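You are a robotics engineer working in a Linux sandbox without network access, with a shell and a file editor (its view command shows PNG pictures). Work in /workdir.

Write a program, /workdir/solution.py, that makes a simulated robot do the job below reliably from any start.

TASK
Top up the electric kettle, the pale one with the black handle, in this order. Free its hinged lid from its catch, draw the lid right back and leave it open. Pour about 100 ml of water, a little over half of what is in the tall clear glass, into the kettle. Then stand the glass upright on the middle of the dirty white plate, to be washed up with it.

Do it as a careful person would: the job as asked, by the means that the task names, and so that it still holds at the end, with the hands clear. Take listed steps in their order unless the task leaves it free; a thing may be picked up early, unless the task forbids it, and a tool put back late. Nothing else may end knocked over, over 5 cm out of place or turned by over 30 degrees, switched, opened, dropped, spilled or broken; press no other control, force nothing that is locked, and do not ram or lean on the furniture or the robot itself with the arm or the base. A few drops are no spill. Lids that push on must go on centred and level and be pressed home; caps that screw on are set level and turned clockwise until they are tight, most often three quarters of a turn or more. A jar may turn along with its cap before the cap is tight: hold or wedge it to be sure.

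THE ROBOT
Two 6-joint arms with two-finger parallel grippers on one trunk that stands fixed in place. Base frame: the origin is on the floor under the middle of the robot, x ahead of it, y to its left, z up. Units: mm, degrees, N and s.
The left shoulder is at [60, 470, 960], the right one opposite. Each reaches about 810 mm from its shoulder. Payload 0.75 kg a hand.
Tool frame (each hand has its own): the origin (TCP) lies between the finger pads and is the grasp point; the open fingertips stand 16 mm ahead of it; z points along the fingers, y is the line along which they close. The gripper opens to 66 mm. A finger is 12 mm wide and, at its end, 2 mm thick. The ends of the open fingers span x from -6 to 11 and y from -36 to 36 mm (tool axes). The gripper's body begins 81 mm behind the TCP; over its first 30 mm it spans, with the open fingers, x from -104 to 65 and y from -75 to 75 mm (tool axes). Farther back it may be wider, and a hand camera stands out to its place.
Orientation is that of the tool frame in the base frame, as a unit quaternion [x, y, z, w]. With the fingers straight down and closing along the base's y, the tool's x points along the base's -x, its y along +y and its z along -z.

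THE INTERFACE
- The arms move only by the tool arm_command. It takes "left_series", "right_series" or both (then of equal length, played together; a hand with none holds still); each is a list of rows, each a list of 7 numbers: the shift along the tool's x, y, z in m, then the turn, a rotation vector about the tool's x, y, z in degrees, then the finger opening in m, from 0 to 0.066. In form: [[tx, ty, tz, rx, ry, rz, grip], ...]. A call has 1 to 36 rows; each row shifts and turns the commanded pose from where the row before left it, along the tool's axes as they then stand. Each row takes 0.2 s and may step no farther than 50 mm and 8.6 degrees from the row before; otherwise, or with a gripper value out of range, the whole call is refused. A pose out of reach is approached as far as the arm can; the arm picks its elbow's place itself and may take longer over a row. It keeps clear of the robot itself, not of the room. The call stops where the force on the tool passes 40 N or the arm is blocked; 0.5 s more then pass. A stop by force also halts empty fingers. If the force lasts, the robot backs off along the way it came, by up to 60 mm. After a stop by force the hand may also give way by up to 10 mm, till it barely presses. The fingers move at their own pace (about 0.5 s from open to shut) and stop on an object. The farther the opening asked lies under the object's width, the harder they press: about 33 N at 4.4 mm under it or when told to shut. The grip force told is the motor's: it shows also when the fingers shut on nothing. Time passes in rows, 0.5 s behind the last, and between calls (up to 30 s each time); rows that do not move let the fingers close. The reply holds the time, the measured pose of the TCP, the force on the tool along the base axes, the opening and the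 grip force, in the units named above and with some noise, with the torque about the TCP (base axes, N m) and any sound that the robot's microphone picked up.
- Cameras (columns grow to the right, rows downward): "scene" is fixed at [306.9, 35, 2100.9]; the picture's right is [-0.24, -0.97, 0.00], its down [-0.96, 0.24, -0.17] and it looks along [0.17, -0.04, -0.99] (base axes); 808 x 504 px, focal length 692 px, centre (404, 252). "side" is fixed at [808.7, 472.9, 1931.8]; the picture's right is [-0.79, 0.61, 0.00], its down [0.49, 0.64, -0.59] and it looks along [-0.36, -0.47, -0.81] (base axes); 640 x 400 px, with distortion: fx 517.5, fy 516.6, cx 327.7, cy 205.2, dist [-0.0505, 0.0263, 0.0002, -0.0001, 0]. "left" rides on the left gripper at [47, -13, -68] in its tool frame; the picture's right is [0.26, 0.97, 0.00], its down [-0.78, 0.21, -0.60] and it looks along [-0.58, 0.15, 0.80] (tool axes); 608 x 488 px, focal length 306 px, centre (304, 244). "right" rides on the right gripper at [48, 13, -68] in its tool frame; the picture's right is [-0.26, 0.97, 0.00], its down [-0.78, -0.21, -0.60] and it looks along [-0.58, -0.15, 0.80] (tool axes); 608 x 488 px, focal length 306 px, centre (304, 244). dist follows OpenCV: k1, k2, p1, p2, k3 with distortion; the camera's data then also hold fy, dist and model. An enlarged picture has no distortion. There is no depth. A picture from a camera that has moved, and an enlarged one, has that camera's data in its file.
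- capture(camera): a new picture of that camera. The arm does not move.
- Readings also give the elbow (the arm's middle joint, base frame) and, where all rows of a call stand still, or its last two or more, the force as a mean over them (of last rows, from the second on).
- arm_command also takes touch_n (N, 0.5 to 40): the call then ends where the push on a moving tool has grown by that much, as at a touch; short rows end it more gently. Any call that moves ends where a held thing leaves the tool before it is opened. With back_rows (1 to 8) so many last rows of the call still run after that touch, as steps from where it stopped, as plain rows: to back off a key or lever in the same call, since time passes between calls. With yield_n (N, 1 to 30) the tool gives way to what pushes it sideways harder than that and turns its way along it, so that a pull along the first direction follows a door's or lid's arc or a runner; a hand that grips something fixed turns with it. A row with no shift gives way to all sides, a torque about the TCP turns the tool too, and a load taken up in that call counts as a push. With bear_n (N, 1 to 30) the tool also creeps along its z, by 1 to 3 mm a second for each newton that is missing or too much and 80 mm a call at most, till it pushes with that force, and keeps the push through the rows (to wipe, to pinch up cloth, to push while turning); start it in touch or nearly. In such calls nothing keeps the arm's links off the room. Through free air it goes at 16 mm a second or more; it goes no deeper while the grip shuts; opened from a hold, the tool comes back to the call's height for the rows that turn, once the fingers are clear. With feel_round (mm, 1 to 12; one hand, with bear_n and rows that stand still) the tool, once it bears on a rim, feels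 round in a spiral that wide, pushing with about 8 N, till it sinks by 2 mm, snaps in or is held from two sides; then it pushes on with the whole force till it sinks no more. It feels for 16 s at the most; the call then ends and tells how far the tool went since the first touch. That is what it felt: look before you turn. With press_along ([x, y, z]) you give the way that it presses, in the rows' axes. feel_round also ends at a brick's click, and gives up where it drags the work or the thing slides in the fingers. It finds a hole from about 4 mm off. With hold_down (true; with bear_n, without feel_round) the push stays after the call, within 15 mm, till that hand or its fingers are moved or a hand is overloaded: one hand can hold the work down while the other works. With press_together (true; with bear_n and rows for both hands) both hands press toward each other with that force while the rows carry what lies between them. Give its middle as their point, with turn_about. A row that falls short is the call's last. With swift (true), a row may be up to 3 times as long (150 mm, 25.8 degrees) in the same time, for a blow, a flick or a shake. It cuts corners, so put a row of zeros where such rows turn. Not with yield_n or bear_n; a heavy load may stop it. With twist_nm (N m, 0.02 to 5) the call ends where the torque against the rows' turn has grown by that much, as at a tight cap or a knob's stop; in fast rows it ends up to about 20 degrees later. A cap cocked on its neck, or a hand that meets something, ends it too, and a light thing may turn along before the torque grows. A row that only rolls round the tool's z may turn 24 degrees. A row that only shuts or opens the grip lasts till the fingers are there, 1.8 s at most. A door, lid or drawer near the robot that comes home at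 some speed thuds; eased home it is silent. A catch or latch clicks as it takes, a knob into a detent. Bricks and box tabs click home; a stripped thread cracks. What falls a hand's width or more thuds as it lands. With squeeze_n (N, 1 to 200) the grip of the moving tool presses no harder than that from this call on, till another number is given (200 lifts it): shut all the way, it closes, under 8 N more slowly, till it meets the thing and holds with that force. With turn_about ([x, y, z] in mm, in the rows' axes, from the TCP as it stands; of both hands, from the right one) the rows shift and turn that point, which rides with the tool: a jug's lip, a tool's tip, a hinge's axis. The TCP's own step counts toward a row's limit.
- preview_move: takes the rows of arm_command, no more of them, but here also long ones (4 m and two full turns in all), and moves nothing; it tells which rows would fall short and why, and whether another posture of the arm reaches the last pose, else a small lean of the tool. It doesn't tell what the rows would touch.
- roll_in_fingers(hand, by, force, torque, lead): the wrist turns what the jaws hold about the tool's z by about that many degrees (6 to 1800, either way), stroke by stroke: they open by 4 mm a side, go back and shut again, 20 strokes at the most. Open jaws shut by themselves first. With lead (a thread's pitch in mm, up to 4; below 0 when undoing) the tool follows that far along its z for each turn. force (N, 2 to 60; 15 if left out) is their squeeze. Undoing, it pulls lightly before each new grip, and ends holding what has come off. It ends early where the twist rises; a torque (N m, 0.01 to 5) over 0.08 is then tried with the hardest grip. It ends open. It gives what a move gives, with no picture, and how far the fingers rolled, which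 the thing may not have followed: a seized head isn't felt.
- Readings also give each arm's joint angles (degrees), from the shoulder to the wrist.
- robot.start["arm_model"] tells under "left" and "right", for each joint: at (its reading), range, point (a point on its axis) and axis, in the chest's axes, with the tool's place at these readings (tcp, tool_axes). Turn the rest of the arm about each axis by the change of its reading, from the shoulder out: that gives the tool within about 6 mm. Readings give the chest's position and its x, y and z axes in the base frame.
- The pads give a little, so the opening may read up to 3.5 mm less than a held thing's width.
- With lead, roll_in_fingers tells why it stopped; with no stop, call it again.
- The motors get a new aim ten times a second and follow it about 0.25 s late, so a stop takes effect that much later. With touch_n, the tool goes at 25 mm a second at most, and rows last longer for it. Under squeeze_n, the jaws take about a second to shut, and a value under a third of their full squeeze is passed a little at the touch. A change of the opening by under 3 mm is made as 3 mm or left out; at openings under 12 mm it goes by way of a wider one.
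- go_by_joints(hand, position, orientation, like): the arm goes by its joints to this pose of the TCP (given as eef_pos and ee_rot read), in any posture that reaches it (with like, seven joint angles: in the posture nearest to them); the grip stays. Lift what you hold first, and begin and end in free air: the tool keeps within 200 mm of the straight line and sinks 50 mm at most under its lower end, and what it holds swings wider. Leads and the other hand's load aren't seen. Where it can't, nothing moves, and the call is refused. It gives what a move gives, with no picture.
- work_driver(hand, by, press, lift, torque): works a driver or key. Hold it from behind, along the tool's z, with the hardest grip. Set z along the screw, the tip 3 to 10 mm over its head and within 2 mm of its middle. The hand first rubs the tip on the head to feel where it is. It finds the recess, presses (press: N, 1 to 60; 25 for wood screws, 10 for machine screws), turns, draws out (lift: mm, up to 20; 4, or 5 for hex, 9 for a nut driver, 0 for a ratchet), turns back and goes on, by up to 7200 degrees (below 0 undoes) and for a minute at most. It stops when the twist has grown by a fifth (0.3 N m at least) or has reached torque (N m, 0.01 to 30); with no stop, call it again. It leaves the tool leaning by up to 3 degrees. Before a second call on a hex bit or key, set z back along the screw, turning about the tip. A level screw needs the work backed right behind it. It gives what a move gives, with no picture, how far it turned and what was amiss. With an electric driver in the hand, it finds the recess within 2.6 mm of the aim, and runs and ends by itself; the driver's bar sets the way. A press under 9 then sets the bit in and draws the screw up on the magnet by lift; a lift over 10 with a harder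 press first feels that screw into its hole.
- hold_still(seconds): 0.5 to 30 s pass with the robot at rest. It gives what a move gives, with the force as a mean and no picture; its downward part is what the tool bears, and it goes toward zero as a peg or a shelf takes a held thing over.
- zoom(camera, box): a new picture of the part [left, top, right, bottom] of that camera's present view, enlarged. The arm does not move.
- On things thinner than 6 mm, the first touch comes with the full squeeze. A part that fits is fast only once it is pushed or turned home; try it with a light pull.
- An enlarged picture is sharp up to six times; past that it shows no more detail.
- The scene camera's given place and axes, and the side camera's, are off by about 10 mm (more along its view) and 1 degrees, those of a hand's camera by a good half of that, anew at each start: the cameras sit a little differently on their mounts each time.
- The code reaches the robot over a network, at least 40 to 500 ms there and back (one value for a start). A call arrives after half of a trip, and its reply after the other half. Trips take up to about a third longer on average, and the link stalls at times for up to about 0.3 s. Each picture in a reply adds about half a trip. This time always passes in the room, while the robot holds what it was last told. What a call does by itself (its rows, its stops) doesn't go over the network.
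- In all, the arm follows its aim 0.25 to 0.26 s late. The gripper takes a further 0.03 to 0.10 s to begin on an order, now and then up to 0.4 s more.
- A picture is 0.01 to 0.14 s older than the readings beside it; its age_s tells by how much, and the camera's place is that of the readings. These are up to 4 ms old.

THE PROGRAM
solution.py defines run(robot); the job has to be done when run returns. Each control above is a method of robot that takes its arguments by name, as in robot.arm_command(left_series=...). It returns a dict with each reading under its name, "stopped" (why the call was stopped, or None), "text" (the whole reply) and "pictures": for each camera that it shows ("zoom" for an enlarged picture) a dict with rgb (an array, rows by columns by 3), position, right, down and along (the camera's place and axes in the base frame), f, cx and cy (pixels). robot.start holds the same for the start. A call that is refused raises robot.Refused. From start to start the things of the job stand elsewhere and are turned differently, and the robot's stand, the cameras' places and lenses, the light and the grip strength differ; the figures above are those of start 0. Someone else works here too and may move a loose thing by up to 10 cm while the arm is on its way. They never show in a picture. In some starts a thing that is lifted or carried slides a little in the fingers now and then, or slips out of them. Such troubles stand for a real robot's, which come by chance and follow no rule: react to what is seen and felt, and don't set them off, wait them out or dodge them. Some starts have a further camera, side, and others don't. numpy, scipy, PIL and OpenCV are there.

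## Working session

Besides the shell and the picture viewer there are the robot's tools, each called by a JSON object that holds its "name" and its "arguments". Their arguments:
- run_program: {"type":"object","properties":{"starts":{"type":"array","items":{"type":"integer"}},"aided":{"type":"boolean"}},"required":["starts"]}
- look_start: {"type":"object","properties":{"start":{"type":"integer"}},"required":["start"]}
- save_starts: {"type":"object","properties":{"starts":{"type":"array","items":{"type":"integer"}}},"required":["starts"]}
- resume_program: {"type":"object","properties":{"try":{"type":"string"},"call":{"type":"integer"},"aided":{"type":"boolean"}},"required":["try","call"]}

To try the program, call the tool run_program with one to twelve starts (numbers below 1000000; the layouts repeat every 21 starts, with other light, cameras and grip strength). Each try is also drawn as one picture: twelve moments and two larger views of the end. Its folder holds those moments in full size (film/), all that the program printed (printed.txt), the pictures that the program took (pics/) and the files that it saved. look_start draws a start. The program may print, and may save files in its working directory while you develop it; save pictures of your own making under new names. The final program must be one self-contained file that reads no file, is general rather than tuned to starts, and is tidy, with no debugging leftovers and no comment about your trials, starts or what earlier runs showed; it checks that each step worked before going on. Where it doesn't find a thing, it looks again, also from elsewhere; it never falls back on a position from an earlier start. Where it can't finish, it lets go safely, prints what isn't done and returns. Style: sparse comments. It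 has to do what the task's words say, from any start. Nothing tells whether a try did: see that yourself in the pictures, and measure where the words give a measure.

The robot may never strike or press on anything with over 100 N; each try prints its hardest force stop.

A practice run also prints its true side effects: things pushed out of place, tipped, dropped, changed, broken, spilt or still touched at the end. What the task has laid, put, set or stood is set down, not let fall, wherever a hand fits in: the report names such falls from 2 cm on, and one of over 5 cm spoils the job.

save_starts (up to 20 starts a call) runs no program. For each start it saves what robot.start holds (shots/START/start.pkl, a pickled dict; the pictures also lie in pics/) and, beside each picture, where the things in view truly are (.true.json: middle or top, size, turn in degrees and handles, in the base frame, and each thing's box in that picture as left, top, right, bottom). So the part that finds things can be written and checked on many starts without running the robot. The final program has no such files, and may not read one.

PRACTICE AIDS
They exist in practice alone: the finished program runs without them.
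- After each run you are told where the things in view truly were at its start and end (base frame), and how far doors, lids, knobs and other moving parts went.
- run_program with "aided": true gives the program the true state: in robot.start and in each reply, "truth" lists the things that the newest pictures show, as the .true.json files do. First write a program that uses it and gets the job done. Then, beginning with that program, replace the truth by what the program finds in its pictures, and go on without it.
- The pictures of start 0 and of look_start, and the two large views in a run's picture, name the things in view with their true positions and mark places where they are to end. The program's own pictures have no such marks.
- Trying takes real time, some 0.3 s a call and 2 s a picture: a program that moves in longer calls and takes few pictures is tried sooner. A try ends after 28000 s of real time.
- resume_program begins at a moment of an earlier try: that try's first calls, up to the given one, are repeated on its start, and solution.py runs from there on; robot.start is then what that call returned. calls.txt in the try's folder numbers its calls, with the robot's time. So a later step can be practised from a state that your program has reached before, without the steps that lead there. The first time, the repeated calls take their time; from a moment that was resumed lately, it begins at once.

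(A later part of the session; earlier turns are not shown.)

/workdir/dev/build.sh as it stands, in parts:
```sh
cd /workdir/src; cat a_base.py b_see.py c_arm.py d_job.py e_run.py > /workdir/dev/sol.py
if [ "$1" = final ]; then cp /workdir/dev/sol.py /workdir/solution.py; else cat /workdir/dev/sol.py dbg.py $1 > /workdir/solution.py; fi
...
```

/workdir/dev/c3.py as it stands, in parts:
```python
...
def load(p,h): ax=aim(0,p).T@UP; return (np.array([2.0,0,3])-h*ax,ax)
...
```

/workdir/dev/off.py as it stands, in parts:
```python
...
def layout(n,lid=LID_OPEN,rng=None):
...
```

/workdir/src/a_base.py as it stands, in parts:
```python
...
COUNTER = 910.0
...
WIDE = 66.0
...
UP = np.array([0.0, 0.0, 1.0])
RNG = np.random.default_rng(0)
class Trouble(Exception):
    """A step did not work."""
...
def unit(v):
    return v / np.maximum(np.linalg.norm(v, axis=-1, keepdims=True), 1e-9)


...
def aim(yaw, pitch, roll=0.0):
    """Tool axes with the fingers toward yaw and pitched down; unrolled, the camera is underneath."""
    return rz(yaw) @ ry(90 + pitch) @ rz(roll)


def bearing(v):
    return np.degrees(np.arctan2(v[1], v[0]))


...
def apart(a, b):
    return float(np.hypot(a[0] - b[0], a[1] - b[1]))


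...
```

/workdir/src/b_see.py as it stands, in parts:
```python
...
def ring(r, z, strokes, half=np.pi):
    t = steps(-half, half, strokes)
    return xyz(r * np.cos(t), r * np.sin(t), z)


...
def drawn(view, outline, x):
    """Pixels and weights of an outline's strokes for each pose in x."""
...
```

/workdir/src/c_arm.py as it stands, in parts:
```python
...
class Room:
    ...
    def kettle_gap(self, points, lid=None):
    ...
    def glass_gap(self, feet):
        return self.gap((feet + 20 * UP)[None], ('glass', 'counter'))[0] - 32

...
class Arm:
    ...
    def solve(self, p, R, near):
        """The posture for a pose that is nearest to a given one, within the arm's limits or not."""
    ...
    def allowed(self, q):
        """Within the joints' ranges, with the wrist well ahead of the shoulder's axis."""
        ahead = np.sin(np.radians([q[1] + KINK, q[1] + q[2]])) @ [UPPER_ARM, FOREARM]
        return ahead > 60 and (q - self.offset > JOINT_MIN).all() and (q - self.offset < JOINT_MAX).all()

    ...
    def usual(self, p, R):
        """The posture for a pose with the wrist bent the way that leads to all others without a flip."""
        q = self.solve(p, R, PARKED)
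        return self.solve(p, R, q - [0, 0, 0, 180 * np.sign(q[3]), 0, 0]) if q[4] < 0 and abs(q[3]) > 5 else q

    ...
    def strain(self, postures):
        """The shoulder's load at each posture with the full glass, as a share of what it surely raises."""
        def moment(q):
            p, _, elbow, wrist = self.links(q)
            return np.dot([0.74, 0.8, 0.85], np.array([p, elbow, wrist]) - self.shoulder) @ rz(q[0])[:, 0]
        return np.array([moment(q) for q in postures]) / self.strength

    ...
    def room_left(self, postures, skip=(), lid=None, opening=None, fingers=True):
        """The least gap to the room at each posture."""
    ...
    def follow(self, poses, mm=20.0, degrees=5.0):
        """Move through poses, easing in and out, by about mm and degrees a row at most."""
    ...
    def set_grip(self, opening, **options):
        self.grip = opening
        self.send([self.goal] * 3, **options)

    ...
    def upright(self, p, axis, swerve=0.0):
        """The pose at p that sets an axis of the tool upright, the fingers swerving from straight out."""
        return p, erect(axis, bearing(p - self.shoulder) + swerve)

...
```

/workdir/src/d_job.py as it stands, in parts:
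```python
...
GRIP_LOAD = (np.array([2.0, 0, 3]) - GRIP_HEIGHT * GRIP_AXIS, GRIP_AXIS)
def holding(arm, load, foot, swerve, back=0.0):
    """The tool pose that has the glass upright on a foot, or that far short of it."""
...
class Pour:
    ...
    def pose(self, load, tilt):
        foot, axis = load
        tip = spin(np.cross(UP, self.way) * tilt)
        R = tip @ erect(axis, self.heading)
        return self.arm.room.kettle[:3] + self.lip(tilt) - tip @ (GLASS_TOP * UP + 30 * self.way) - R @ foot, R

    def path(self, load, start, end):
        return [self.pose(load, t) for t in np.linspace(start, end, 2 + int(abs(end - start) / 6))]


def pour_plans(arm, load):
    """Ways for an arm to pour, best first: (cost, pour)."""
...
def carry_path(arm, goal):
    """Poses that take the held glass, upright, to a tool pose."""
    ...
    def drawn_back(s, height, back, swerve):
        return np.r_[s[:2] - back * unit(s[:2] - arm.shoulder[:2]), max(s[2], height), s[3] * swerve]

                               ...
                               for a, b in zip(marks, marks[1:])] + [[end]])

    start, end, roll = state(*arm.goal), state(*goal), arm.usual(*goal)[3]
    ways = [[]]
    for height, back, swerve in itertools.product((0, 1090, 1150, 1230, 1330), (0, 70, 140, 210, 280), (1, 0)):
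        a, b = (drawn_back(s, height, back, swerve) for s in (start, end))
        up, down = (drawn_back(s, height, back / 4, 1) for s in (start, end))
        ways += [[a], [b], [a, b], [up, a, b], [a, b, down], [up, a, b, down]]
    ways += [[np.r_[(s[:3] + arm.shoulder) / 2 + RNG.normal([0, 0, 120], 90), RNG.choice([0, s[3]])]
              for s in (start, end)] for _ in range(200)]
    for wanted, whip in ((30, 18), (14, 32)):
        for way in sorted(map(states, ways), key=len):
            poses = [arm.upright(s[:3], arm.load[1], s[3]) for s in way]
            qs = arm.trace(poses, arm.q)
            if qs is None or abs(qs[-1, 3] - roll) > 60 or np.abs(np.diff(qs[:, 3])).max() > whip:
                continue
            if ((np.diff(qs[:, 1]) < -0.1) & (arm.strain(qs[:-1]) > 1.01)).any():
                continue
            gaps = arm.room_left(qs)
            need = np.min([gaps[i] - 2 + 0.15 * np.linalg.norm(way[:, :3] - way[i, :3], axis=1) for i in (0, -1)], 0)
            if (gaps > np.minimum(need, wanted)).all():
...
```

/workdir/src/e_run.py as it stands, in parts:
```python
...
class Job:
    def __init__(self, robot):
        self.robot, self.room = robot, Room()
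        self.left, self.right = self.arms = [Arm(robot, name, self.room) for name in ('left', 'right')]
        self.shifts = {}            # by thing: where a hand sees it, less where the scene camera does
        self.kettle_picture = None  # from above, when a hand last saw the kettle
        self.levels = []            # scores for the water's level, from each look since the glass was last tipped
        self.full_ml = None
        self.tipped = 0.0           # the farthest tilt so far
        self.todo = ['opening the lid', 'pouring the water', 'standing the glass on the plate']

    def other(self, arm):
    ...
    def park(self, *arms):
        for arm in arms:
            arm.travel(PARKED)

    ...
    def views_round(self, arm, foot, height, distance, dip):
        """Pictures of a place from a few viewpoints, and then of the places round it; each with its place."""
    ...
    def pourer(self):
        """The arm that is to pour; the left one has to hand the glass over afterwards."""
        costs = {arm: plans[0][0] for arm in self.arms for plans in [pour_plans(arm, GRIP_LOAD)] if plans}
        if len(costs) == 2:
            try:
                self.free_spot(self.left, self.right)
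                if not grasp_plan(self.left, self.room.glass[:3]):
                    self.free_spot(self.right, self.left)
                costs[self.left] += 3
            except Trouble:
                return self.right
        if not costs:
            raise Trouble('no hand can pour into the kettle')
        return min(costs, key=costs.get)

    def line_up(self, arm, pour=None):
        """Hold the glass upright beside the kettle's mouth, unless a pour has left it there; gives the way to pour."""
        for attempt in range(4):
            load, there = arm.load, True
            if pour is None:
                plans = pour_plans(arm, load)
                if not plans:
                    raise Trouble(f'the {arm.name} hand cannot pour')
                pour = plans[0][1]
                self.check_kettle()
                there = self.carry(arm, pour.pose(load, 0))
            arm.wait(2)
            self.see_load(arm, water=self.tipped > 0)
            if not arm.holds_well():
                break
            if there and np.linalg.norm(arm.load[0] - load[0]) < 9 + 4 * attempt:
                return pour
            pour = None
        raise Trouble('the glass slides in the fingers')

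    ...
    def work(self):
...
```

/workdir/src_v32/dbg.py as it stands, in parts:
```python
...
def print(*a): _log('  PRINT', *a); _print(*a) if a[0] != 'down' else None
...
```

```bash
cd /workdir; cat dev/off.py; cat > dev/c4.py <<'E'
from off import *
import time
job=layout(10); room=job.room; room.kettle=np.array([369.7,108.8,912.6,0,0,180.1,82.8]); room.plate=np.array([425.9,-370.6,914.5,0,0,0]); room.wall=1001
arm=job.left; arm.offset=np.array([-1,0,-.2,3.4,.3,.4])
R=pickle.load(open('/workdir/runs/033_start1039/rec.pkl','rb'))
for i in (97,125):
    r=R[i]; arm.load=r['load']; room.held=True; arm.q=r['q']; arm.goal=(r['p']+[1,-1,6],r['R']); arm.p,arm.R=r['p'],r['R']
    plans=pour_plans(arm,arm.load); print([(round(c,1),round(p.heading),round(bearing(p.way))) for c,p in plans])
    goal=plans[0][1].pose(arm.load,0); print(goal[0],arm.usual(*goal))
    sw=(bearing(arm.R[:,2])-bearing(arm.p-arm.shoulder)+180)%360-180
    for back in (0,20,40):
      for s in (sw,sw+10):
        P=[arm.upright(np.r_[arm.goal[0][:2]-back*unit(arm.goal[0][:2]-arm.shoulder[:2]),z],arm.load[1],s) for z in (1028,1060,1100,1150,1200,1250,1300)]
        qs=np.array([arm.solve(*p,arm.q) for p in P]); print(back,round(s),(arm.strain(qs)*100).round(1),arm.room_left(qs).round(),qs[:,2].round())
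    t=time.time()
    try: print(len(carry_path(arm,goal)))
    except Trouble as e: print(e)
    print(time.time()-t)
E
cd dev; python3 c4.py
```

```text
import sys,glob,pickle,time,json; sys.path.insert(0,'/workdir/dev')
import numpy as np; np.set_printoptions(suppress=True,precision=1,linewidth=170)
import sol
from sol import *
class Fake:
    class Refused(Exception): pass
    def __init__(s,n): s.start=pickle.load(open(f'/workdir/shots/{n}/start.pkl','rb')); s.start.setdefault("stopped",None); s.start.setdefault("text","")
def layout(n,lid=LID_OPEN,rng=None):
    T=json.load(open(f'/workdir/shots/{n}/pics/000_scene.true.json'));T={a['name']:a for a in (T if isinstance(T,list) else T['things'])}
    job=Job(Fake(n)); r=job.room; k=T['electric kettle']
    r.kettle=np.r_[np.array(k['centre'][:2])-28.5*rz(k['yaw'])[:2,0],COUNTER,0,0,k['yaw'],lid]
    r.plate=np.r_[T['dinner plate']['centre'][:2],COUNTER,0,0,0]; r.glass=np.r_[T['tall glass']['centre'][:2],COUNTER,0,0,0]; r.wall=r.plate[0]+570 if n%21 else 1200
    for a in job.arms:
        if rng is not None: a.offset=rng.normal(0,1,6)*[.7,0,.7,3,1.5,3]
        put(a,a.links(PARKED)[:2],PARKED)
    if rng is not None: r.kettle[:3]+=rng.normal(0,1,3)*[5,5,3]
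    return job
def put(arm,pose,near=PARKED):
    arm.p,arm.R=pose; arm.q=arm.solve(*pose,near); arm.reading=pose; arm.rest()
[(np.float64(3.5), -73, -97), (np.float64(3.5), -85, -109), (np.float64(3.5), -97, -172), (np.float64(4.0), -97, -133), (np.float64(4.0), -73, -109), (np.float64(4.1), -85, -121), (np.float64(4.1), -109, -133), (np.float64(4.1), -73, -97), (np.float64(4.2), -97, -121), (np.float64(4.2), -85, -109), (np.float64(4.2), -85, -109), (np.float64(4.6), -97, -121), (np.float64(4.7), -61, -97), (np.float64(4.9), -85, -109), (np.float64(5.0), -73, -97), (np.float64(5.1), -97, -172), (np.float64(5.6), -61, -85), (np.float64(6.0), -61, -85), (np.float64(6.2), -73, -97), (np.float64(7.1), -109, -169), (np.float64(7.1), -49, -97), (np.float64(7.5), -109, -157), (np.float64(7.7), -109, -145), (np.float64(7.8), -109, -145), (np.float64(7.9), -61, -109), (np.float64(8.1), -109, -169), (np.float64(8.3), -49, -109), (np.float64(8.3), -85, -160), (np.float64(8.5), -109, -157), (np.float64(8.5), -61, -121), (np.float64(8.6), -97, -133), (np.float64(8.7), -121, -145), (np.float64(8.8), -109, -169), (np.float64(8.8), -49, -97), (np.float64(9.4), -49, -85), (np.float64(9.8), -49, -97), (np.float64(10.0), -109, -157)]
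[ 394.3  266.8 1092.3] [ -3.7 -10.2 124.3 -83.9  65.8 109.6]
0 30 [ 98.9  98.3  97.8  97.6  98.1 100.1  98. ] [27. 39. 49. 43. 52. 77. 88.] [77. 74. 69. 60. 48. 25. 11.]
0 40 [101.8 101.4 101.  101.1 102.2 101.6  97.4] [46. 54. 58. 51. 60. 69. 76.] [68. 64. 59. 49. 32. 11. 11.]
20 30 [94.8 94.2 93.6 93.2 93.4 94.6 96.5] [29. 33. 33. 25. 35. 64. 93.] [83. 80. 76. 68. 57. 41. 11.]
20 40 [ 97.8  97.2  96.8  96.6  97.2 100.4  96.1] [45. 48. 42. 35. 45. 72. 78.] [75. 72. 67. 58. 45. 11. 11.]
40 30 [90.8 90.  89.3 88.8 88.9 89.7 92.4] [19. 23. 17.  8. 21. 53. 91.] [89. 86. 82. 74. 65. 51. 26.]
40 40 [93.7 93.1 92.5 92.2 92.5 93.8 94.6] [36. 40. 27. 23. 34. 61. 82.] [81. 78. 74. 66. 55. 37. 11.]
the left arm has no free way with the glass
4.134543180465698
[(np.float64(3.5), -85, -109), (np.float64(4.0), -73, -97), (np.float64(4.1), -97, -172), (np.float64(4.2), -73, -109), (np.float64(4.2), -97, -133), (np.float64(4.3), -85, -121), (np.float64(4.4), -109, -133), (np.float64(4.4), -85, -109), (np.float64(4.5), -97, -172), (np.float64(4.5), -97, -121), (np.float64(4.5), -85, -109), (np.float64(4.6), -73, -97), (np.float64(4.7), -97, -172), (np.float64(4.8), -97, -121), (np.float64(5.2), -85, -109), (np.float64(5.3), -73, -97), (np.float64(5.3), -61, -97), (np.float64(5.7), -97, -172), (np.float64(6.1), -61, -85), (np.float64(6.6), -61, -85), (np.float64(6.8), -73, -97), (np.float64(7.6), -49, -97), (np.float64(7.8), -109, -169), (np.float64(8.0), -109, -145), (np.float64(8.0), -109, -145), (np.float64(8.0), -109, -157), (np.float64(8.5), -49, -109), (np.float64(8.7), -61, -121), (np.float64(8.8), -85, -160), (np.float64(8.8), -97, -133), (np.float64(8.8), -109, -169), (np.float64(9.0), -121, -145), (np.float64(9.1), -49, -97), (np.float64(9.1), -109, -157), (np.float64(9.5), -109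, -169), (np.float64(9.9), -49, -85)]
[ 426.9  258.6 1093.2] [ -3.1   2.6 109.3 -78.7  77.5 109. ]
0 30 [ 98.9  98.4  97.9  97.7  98.1 100.3  98. ] [35. 47. 57. 49. 58. 82. 93.] [77. 74. 69. 60. 48. 24. 11.]
0 40 [101.8 101.4 101.1 101.2 102.3 101.6  97.5] [46. 63. 64. 59. 67. 75. 81.] [68. 64. 59. 49. 31. 11. 11.]
20 30 [94.9 94.2 93.6 93.2 93.5 94.7 96.5] [40. 44. 40. 32. 42. 69. 97.] [83. 80. 76. 68. 57. 41. 11.]
20 40 [ 97.8  97.3  96.8  96.6  97.2 100.4  96.1] [46. 59. 49. 44. 54. 79. 83.] [75. 72. 67. 58. 45. 11. 11.]
40 30 [90.8 90.1 89.4 88.9 88.9 89.8 92.5] [30. 34. 24. 18. 30. 59. 96.] [89. 86. 82. 74. 65. 51. 25.]
40 40 [93.8 93.1 92.5 92.2 92.5 93.9 94.6] [46. 51. 37. 34. 44. 68. 87.] [81. 78. 74. 66. 55. 37. 11.]
76
3.524242401123047
```

```bash
cd /workdir/dev; for f in mc1 mc2 mc3; do echo "== $f"; cat $f.py | cut -c1-220; done
```

```text
== mc1
from off import *
rng=np.random.default_rng(int(sys.argv[1]))
for n in range(int(sys.argv[1]),21,2):
    o=[];o2=[];t0=time.time()
    for k in range(5):
        job=layout(n,0,rng); job.room.kettle[:3]+=[4,0,5]; job.room.kettle[5]+=rng.normal(0,1.5)
        p=lid_plans(job.arms,job.room.kettle); o.append(f'{p[0][1].name[0]}{"kh"[not p[0][2]]}{p[0][0]:.1f}/{len(p)}' if p else '----')
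        job.room.kettle[6]=82+rng.normal(1,2)
        load=(GRIP_LOAD[0]+rng.normal(0,1.5,3),unit(GRIP_LOAD[1]+rng.normal(0,.015,3)))
        ps=[pour_plans(a,load) for a in job.arms]; o2.append('|'.join(f'{p[0][0]:.1f}' if p else '-' for p in ps))
    print(f'{n:2}',*o,'  pour',*o2,f'{time.time()-t0:.0f}s',flush=True)
== mc2
from off import *
import collections
for n in map(int,sys.argv[1:]):
    job=layout(n,0); kettle=job.room.kettle; kettle[:3]+=[8,2,6]; print(n,kettle)
    for arm in job.arms[:1]:
        straight = bearing(kettle[:3] - arm.shoulder) - kettle[5]; print('straight rel',(straight+180)%360-180)
        for pitch in (25,35,45,55):
          for slip in (0,20,40,60):
            o=[]
            for swerve in range(-72,73,8):
                path=sum(knob_path(straight+swerve,pitch,slip),[]); P=placed(kettle,path); qs=arm.trace(P)
                if qs is None:
                    near=arm.usual(*P[0]); why='?'
                    for i,(p,R) in enumerate(P):
                        q=arm.solve(p,R,near)
                        bad=np.flatnonzero((q<JOINT_MIN)|(q>JOINT_MAX))
                        if len(bad): why=f'q{bad[0]+1}'; break
                        if not arm.allowed(q): why='sh'; break
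                        if i and np.abs(q-near).max()>32: why='wh'; break
                        near=q
                    o.append(why); continue
                lids=np.array([r[3] for r in path]); gap=arm.room_left(qs,lid=lids,fingers=False).min(); touch=min(arm.room_left(qs,lid=lids,opening=o_).min() for o_ in (24,50))
                o.append('OK' if gap>6 and touch>-.5 else f'g{gap:.0f}' if gap<=6 else f't{touch:.0f}')
            print(pitch,f'{slip:3}',*[f'{x:4}' for x in o])
== mc3
from off import *
for n in map(int,sys.argv[1:]):
    job=layout(n); kettle=job.room.kettle; kettle[:3]+=[5,0,3]; kettle[6]=85; print(n,kettle)
    arm=job.left; load=arm.load=GRIP_LOAD; straight=bearing(kettle[:3]-arm.shoulder)
    for side in (1,-1):
      for skew in (-30,-15,0,15,30,42,55):
        o=[]
        for swerve in range(-84,85,12):
            best=None
            for higher,aside in ((0,6),(14,15),(28,24)):
                pour=Pour(arm,straight+swerve,straight+swerve+side*(90-skew),higher,aside); P=pour.path(load,0,86); qs=arm.trace(P)
                if qs is None:
                    near=arm.usual(*P[0]); why='?'
                    for i,(p,R) in enumerate(P):
                        q=arm.solve(p,R,near); bad=np.flatnonzero((q<JOINT_MIN)|(q>JOINT_MAX))
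                        if len(bad): why=f'q{bad[0]+1}'; break
                        if i and np.abs(q-near).max()>32: why='wh'; break
                        near=q
                elif np.abs(qs[:,4]).min()<9: why='sg'
                elif arm.strain(qs).max()>1.005: why='st'
                else:
                    g=arm.room_left(qs,('glass',),opening=61).min(); why=f'g{g:.0f}'
                o.append(why)
            o[-3:]=['/'.join(o[-3:]) if any(x[0]=='g' and int(x[1:])>0 for x in o[-3:]) else o[-3]]
        print(f'{side:2} {skew:3}',*[f'{x:4}' for x in o])
```

```bash
cd /workdir/dev; cat > dry.py <<'E'
"""kinematic dry run: python3 dry.py seed moved(0/1) reps [layouts]"""
from off import *
import traceback
from multiprocessing import Pool
def send(self,poses,**o):
    for p,R in poses:
        self.q=self.solve(p,R,self.q); self.goal=p,R; self.p,self.R=p,R
        if not self.allowed(self.q): self.bad=getattr(self,'bad',0)+1
    self.opening=self.grip if self.grip else self.pinch
Arm.send=send; Arm.settle=lambda s,w=3:None; Arm.pinch=61
Arm.look=lambda s,**k:None
class Dry(Job):
    def see_kettle(s,arm,anew):
        if anew: s.park(*s.arms)
        for _ in s.views_round(arm,s.room.kettle,150,270,32): return
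        raise Trouble('no kettle view')
    def see_glass(s,arm):
        for _ in s.views_round(arm,s.room.glass,70,280,33):
            s.room.glass=np.r_[s.room.glass[:2]+s.rng.normal(0,2,2),COUNTER+2,0,0,0]; return
        raise Trouble('no glass view')
    def see_load(s,arm,water=False):
        h=71+abs(s.rng.normal(0,2)); ax=aim(0,14+s.rng.normal(0,1)+3*(s.tipped>0)*s.piv,s.rng.normal(0,.4)).T@UP
        arm.load=(np.array([2.,0,3])+s.rng.normal(0,1,3)-h*ax,ax)
    def kettle_stays(s): return True
    def lid_stays_open(s): return s.room.kettle[6]>70
    def plate_from_above(s): return None
    def water_seen(s,e,d): return 177 if not s.tipped else e
    def swing_lid(s,arm,*a,**k):
        arm.pinch=22; sol.fit_kettle=lambda v,n,r:n
        r=Job.swing_lid(s,arm,*a,**k); arm.pinch=61; s.room.kettle[6]=82+s.rng.normal(1,1.5); return r
    def let_go(s): s.ev.append('LETGO'); Job.let_go(s)
    def lower(s,arm,foot,swerve):
        load=arm.load; arm.load,s.room.held,s.room.glass=None,False,np.r_[foot,0,0,0]; arm.set_grip(WIDE)
        arm.follow([holding(arm,load,foot+25*UP,swerve,115)]); s.ev.append('down'+arm.name[0])
sol.sharpness=lambda *a:1; sol.find_glass=lambda v,n,r,f:n
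_init=Trouble.__init__
def one(a):
    n,seed,moved=a; rng=np.random.default_rng([n,seed]); job=layout(n,0,rng); job.__class__=Dry; job.rng=rng; job.ev=[]; job.piv=rng.choice([0,0,1,2.5]); r=job.room; what=''
    for arm in job.arms: arm.lost=False
    if moved:
        what=rng.choice(['glass','glass','kettle','plate']); thing=getattr(r,what); old=thing.copy()
        for _ in range(500):
            t=rng.uniform(0,6.28); thing[:2]=old[:2]+rng.uniform(40,100)*np.array([np.cos(t),np.sin(t)])
            ring_=r.plate[:3]+ring(134,20,4).reshape(-1,3)
            if r.glass_gap(r.glass[None,:3])[0]>15 and r.kettle_gap(ring_[None]).min()>10 and r.wall-700+{'glass':32,'kettle':80,'plate':110}[what]<thing[0]<r.wall-330 and thing[1]<520: break
        what+=str((thing-old)[:2].round())
    def init(s,*m):
        _init(s,*m); f=traceback.extract_stack()
        if not any(x.name in('views_round','pourer') for x in f): job.ev.append('['+m[0]+']')
    Trouble.__init__=init
    t=time.time(); res=job.work()
    return n,seed,what,res,job.ev,time.time()-t,[getattr(a,'bad',0) for a in job.arms]
if __name__=='__main__':
    seed,moved,reps=map(int,sys.argv[1:4]); Ls=list(map(int,sys.argv[4:])) or range(21)
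    tot=fail=tr=0
    with Pool(2) as P:
        for n,s,what,res,ev,t,bad in P.imap(one,[(n,seed+k,moved) for n in Ls for k in range(reps)]):
            tot+=1; fail+=bool(res); tr+='LETGO' in ev
            if res or any(e[0]=='[' for e in ev) or any(bad): print(n,s,what,'FAIL' if res else 'ok',' '.join(ev)[:230],f'{t:.0f}s',bad,flush=True)
    print(tot,'runs',fail,'failed',tr,'with trouble')
E
time OMP_NUM_THREADS=1 python3 dry.py 0 0 2
```

```text
4 0  ok [the left arm has no free way with the glass] LETGO downl downl downr 25s [0, 0]
42 runs 0 failed 1 with trouble
real	4m45.326s
user	9m21.225s
sys	0m0.600s
```

```bash
cd /workdir; python3 - <<'E'
import sys; sys.path.insert(0,'/workdir/dev'); from ed import *
sub('d_job.py', """    ways += [[np.r_[(s[:3] + arm.shoulder) / 2 + RNG.normal([0, 0, 120], 90), RNG.choice([0, s[3]])]
              for s in (start, end)] for _ in range(200)]
    for wanted, whip in ((30, 18), (14, 32)):
        for way in sorted(map(states, ways), key=len):
""", """    drawn = [[drawn_back(s, RNG.uniform(1050, 1350), RNG.uniform(-10, back), RNG.uniform(-0.3, 1.3))
              for s, back in ((start, 60), (start, 300), (end, 300), (end, 60))] for _ in range(1500)]
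    for choice, wanted, whip in ((ways, 30, 18), (drawn[:400], 25, 18), (ways + drawn, 14, 32)):
        for way in sorted(map(states, choice), key=len):
""")
E
sed -i 's/    drawn = \[\[drawn_back/    odd = [[drawn_back/; s/^              for s, back in ((start, 60)/            for s, back in ((start, 60)/; s/(drawn\[:400\], 25, 18), (ways + drawn, 14, 32)/(odd[:400], 25, 18), (ways + odd, 14, 32)/' src/d_job.py; sh dev/build.sh; cd dev; python3 c4.py | grep -v "^[0-9]* [0-9]* \[\|^\[(" 
```

```text
[ 394.3  266.8 1092.3] [ -3.7 -10.2 124.3 -83.9  65.8 109.6]
71
1.8127615451812744
[ 426.9  258.6 1093.2] [ -3.1   2.6 109.3 -78.7  77.5 109. ]
75
8.65166974067688
```

```bash
cd /workdir/dev; time OMP_NUM_THREADS=1 python3 dry.py 10 1 3
```

```text
0 10 kettle[68.  7.] FAIL [the lid could not be opened] LETGO [the lid could not be opened] LETGO [the lid could not be opened] LETGO [the lid could not be opened] LETGO [the lid could not be opened] LETGO [the lid could not be opened] LETGO [the lid could 6s [0, 0]
0 11 glass[69. -6.] FAIL [the left hand cannot get at the glass] LETGO [the left hand cannot get at the glass] LETGO [the left hand cannot get at the glass] LETGO [the left hand cannot get at the glass] LETGO [the left hand cannot get at the glass] LETGO  30s [0, 0]
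5 11 glass[ 64. -16.] ok [the left hand cannot get at the glass] LETGO [the left hand cannot get at the glass] LETGO downr downl downr 20s [0, 0]
13 11 glass[52. 84.] FAIL [the left hand cannot get at the glass] LETGO [the left hand cannot get at the glass] LETGO [the left hand cannot get at the glass] LETGO [the left hand cannot get at the glass] LETGO [the left hand cannot get at the glass] LETGO  95s [0, 0]
14 11 glass[83. 12.] FAIL [the left hand cannot get at the glass] LETGO [the left hand cannot get at the glass] LETGO [the left hand cannot get at the glass] LETGO [the left hand cannot get at the glass] LETGO [the left hand cannot get at the glass] LETGO  92s [0, 0]
Still running in the background as job /tmp/bash_jobs.1000/286399a1ae18 (pid 10206).
```

```bash
cat /tmp/bash_jobs.1000/286399a1ae18/stdout | cut -c1-150; cd /workdir/dev; python3 - <<'E'
from off import *
for n in range(21):
    j=layout(n,0); r=j.room
    print(n,'kettle',r.kettle[[0,1,5]],'glass',r.glass[:2],'plate',r.plate[:2],'wall',r.wall,'dist L',round(apart(r.glass,j.left.shoulder)),'R',round(apart(r.glass,j.right.shoulder)),'kL',round(apart(r.kettle,j.left.shoulder)))
E
```

```text
0 10 kettle[68.  7.] FAIL [the lid could not be opened] LETGO [the lid could not be opened] LETGO [the lid could not be opened] LETGO [the lid could n
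0 11 glass[69. -6.] FAIL [the left hand cannot get at the glass] LETGO [the left hand cannot get at the glass] LETGO [the left hand cannot get at the 
5 11 glass[ 64. -16.] ok [the left hand cannot get at the glass] LETGO [the left hand cannot get at the glass] LETGO downr downl downr 20s [0, 0]
13 11 glass[52. 84.] FAIL [the left hand cannot get at the glass] LETGO [the left hand cannot get at the glass] LETGO [the left hand cannot get at the
14 11 glass[83. 12.] FAIL [the left hand cannot get at the glass] LETGO [the left hand cannot get at the glass] LETGO [the left hand cannot get at the
18 12 plate[ 45. -28.] ok [the right hand cannot pour] LETGO downr [the right hand cannot pour] LETGO downr [the right hand cannot pour] LETGO downr [
63 runs 4 failed 6 with trouble
0 kettle [581.1 209.7 -76. ] glass [626. -21.] plate [ 558. -247.] wall 1200 dist L 749 R 722 kL 583
1 kettle [ 587.9  206.4 -106. ] glass [ 591. -119.] plate [ 530. -370.] wall 1100.0 dist L 793 R 637 kL 590
2 kettle [ 523.1  277.9 -141. ] glass [577. -19.] plate [ 530. -270.] wall 1100.0 dist L 712 R 686 kL 501
3 kettle [584.3 237.2 -30. ] glass [559.  33.] plate [ 580. -220.] wall 1150.0 dist L 663 R 709 kL 574
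4 kettle [410.8 101.8 -53. ] glass [ 438. -144.] plate [ 430. -370.] wall 1000.0 dist L 721 R 499 kL 509
5 kettle [504.8 237.    8. ] glass [623. -15.] plate [ 530. -270.] wall 1100.0 dist L 743 R 724 kL 502
6 kettle [568.9 190.1 102. ] glass [557. -41.] plate [ 530. -270.] wall 1100.0 dist L 713 R 657 kL 581
7 kettle [367.2  36.8  37. ] glass [ 519. -167.] plate [ 430. -370.] wall 1000.0 dist L 785 R 550 kL 531
8 kettle [403.3 175.1  14. ] glass [429. -13.] plate [ 430. -270.] wall 1000.0 dist L 608 R 587 kL 453
9 kettle [604.  324.6  86. ] glass [536.  29.] plate [ 480. -220.] wall 1050.0 dist L 649 R 690 kL 563
10 kettle [ 366.5  104.  -178. ] glass [ 409. -119.] plate [ 430. -370.] wall 1000.0 dist L 685 R 495 kL 477
11 kettle [562.6 279.7 -22. ] glass [616.   0.] plate [ 580. -220.] wall 1150.0 dist L 728 R 728 kL 537
12 kettle [613.  307.5  90. ] glass [558. -77.] plate [ 530. -270.] wall 1100.0 dist L 740 R 634 kL 576
13 kettle [557.6 201.8 159. ] glass [578.   3.] plate [ 530. -270.] wall 1100.0 dist L 697 R 701 kL 565
14 kettle [564.9 279.1 168. ] glass [645. -33.] plate [ 530. -270.] wall 1100.0 dist L 772 R 730 kL 540
15 kettle [409.5 104.1  57. ] glass [487. -61.] plate [ 430. -270.] wall 1000.0 dist L 681 R 591 kL 506
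16 kettle [ 368.4   92.5 -105. ] glass [532. -69.] plate [ 430. -320.] wall 1000.0 dist L 716 R 619 kL 487
17 kettle [528.7 212.8 -50. ] glass [604. -50.] plate [ 530. -270.] wall 1100.0 dist L 753 R 687 kL 535
18 kettle [475.  114.5  88. ] glass [441. -75.] plate [ 430. -320.] wall 1000.0 dist L 665 R 549 kL 546
19 kettle [460.2  -8.6 111. ] glass [ 390. -185.] plate [ 430. -370.] wall 1000.0 dist L 733 R 436 kL 624
20 kettle [381.5 108.5   1. ] glass [ 481. -110.] plate [ 430. -370.] wall 1000.0 dist L 717 R 554 kL 484
```

```bash
cd /workdir; python3 - <<'E'
import sys; sys.path.insert(0,'/workdir/dev'); from ed import *
sub('e_run.py', """        self.tipped = 0.0           # the farthest tilt so far
""", """        self.tipped = 0.0           # the farthest tilt so far
        self.stuck = []             # an arm for each time it held the glass and found no way to pour
""")
sub('e_run.py', """        costs = {arm: plans[0][0] for arm in self.arms for plans in [pour_plans(arm, GRIP_LOAD)] if plans}
""", """        plans = {arm: pour_plans(arm, GRIP_LOAD) for arm in self.arms}
        costs = {arm: plans[arm][0][0] + 5 * self.stuck.count(arm) for arm in self.arms if plans[arm]}
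""")
sub('e_run.py', """                if not plans:
                    raise Trouble(f'the {arm.name} hand cannot pour')
""", """                if not plans:
                    self.stuck.append(arm)
                    raise Trouble(f'the {arm.name} hand cannot pour')
""")
E
sh dev/build.sh; cd dev; (OMP_NUM_THREADS=1 python3 dry.py 20 0 8 > dry1.txt 2>&1 &) ; sleep 570; cat dry1.txt
```

```text
8 22  ok downr downl [the left arm has no free way] LETGO downr 10s [0, 0]
```

```bash
sleep 560; cat /workdir/dev/dry1.txt
```

```text
8 22  ok downr downl [the left arm has no free way] LETGO downr 10s [0, 0]
20 21  ok [the right arm has no free way with the glass] LETGO downr downr 34s [0, 0]
168 runs 0 failed 2 with trouble
```

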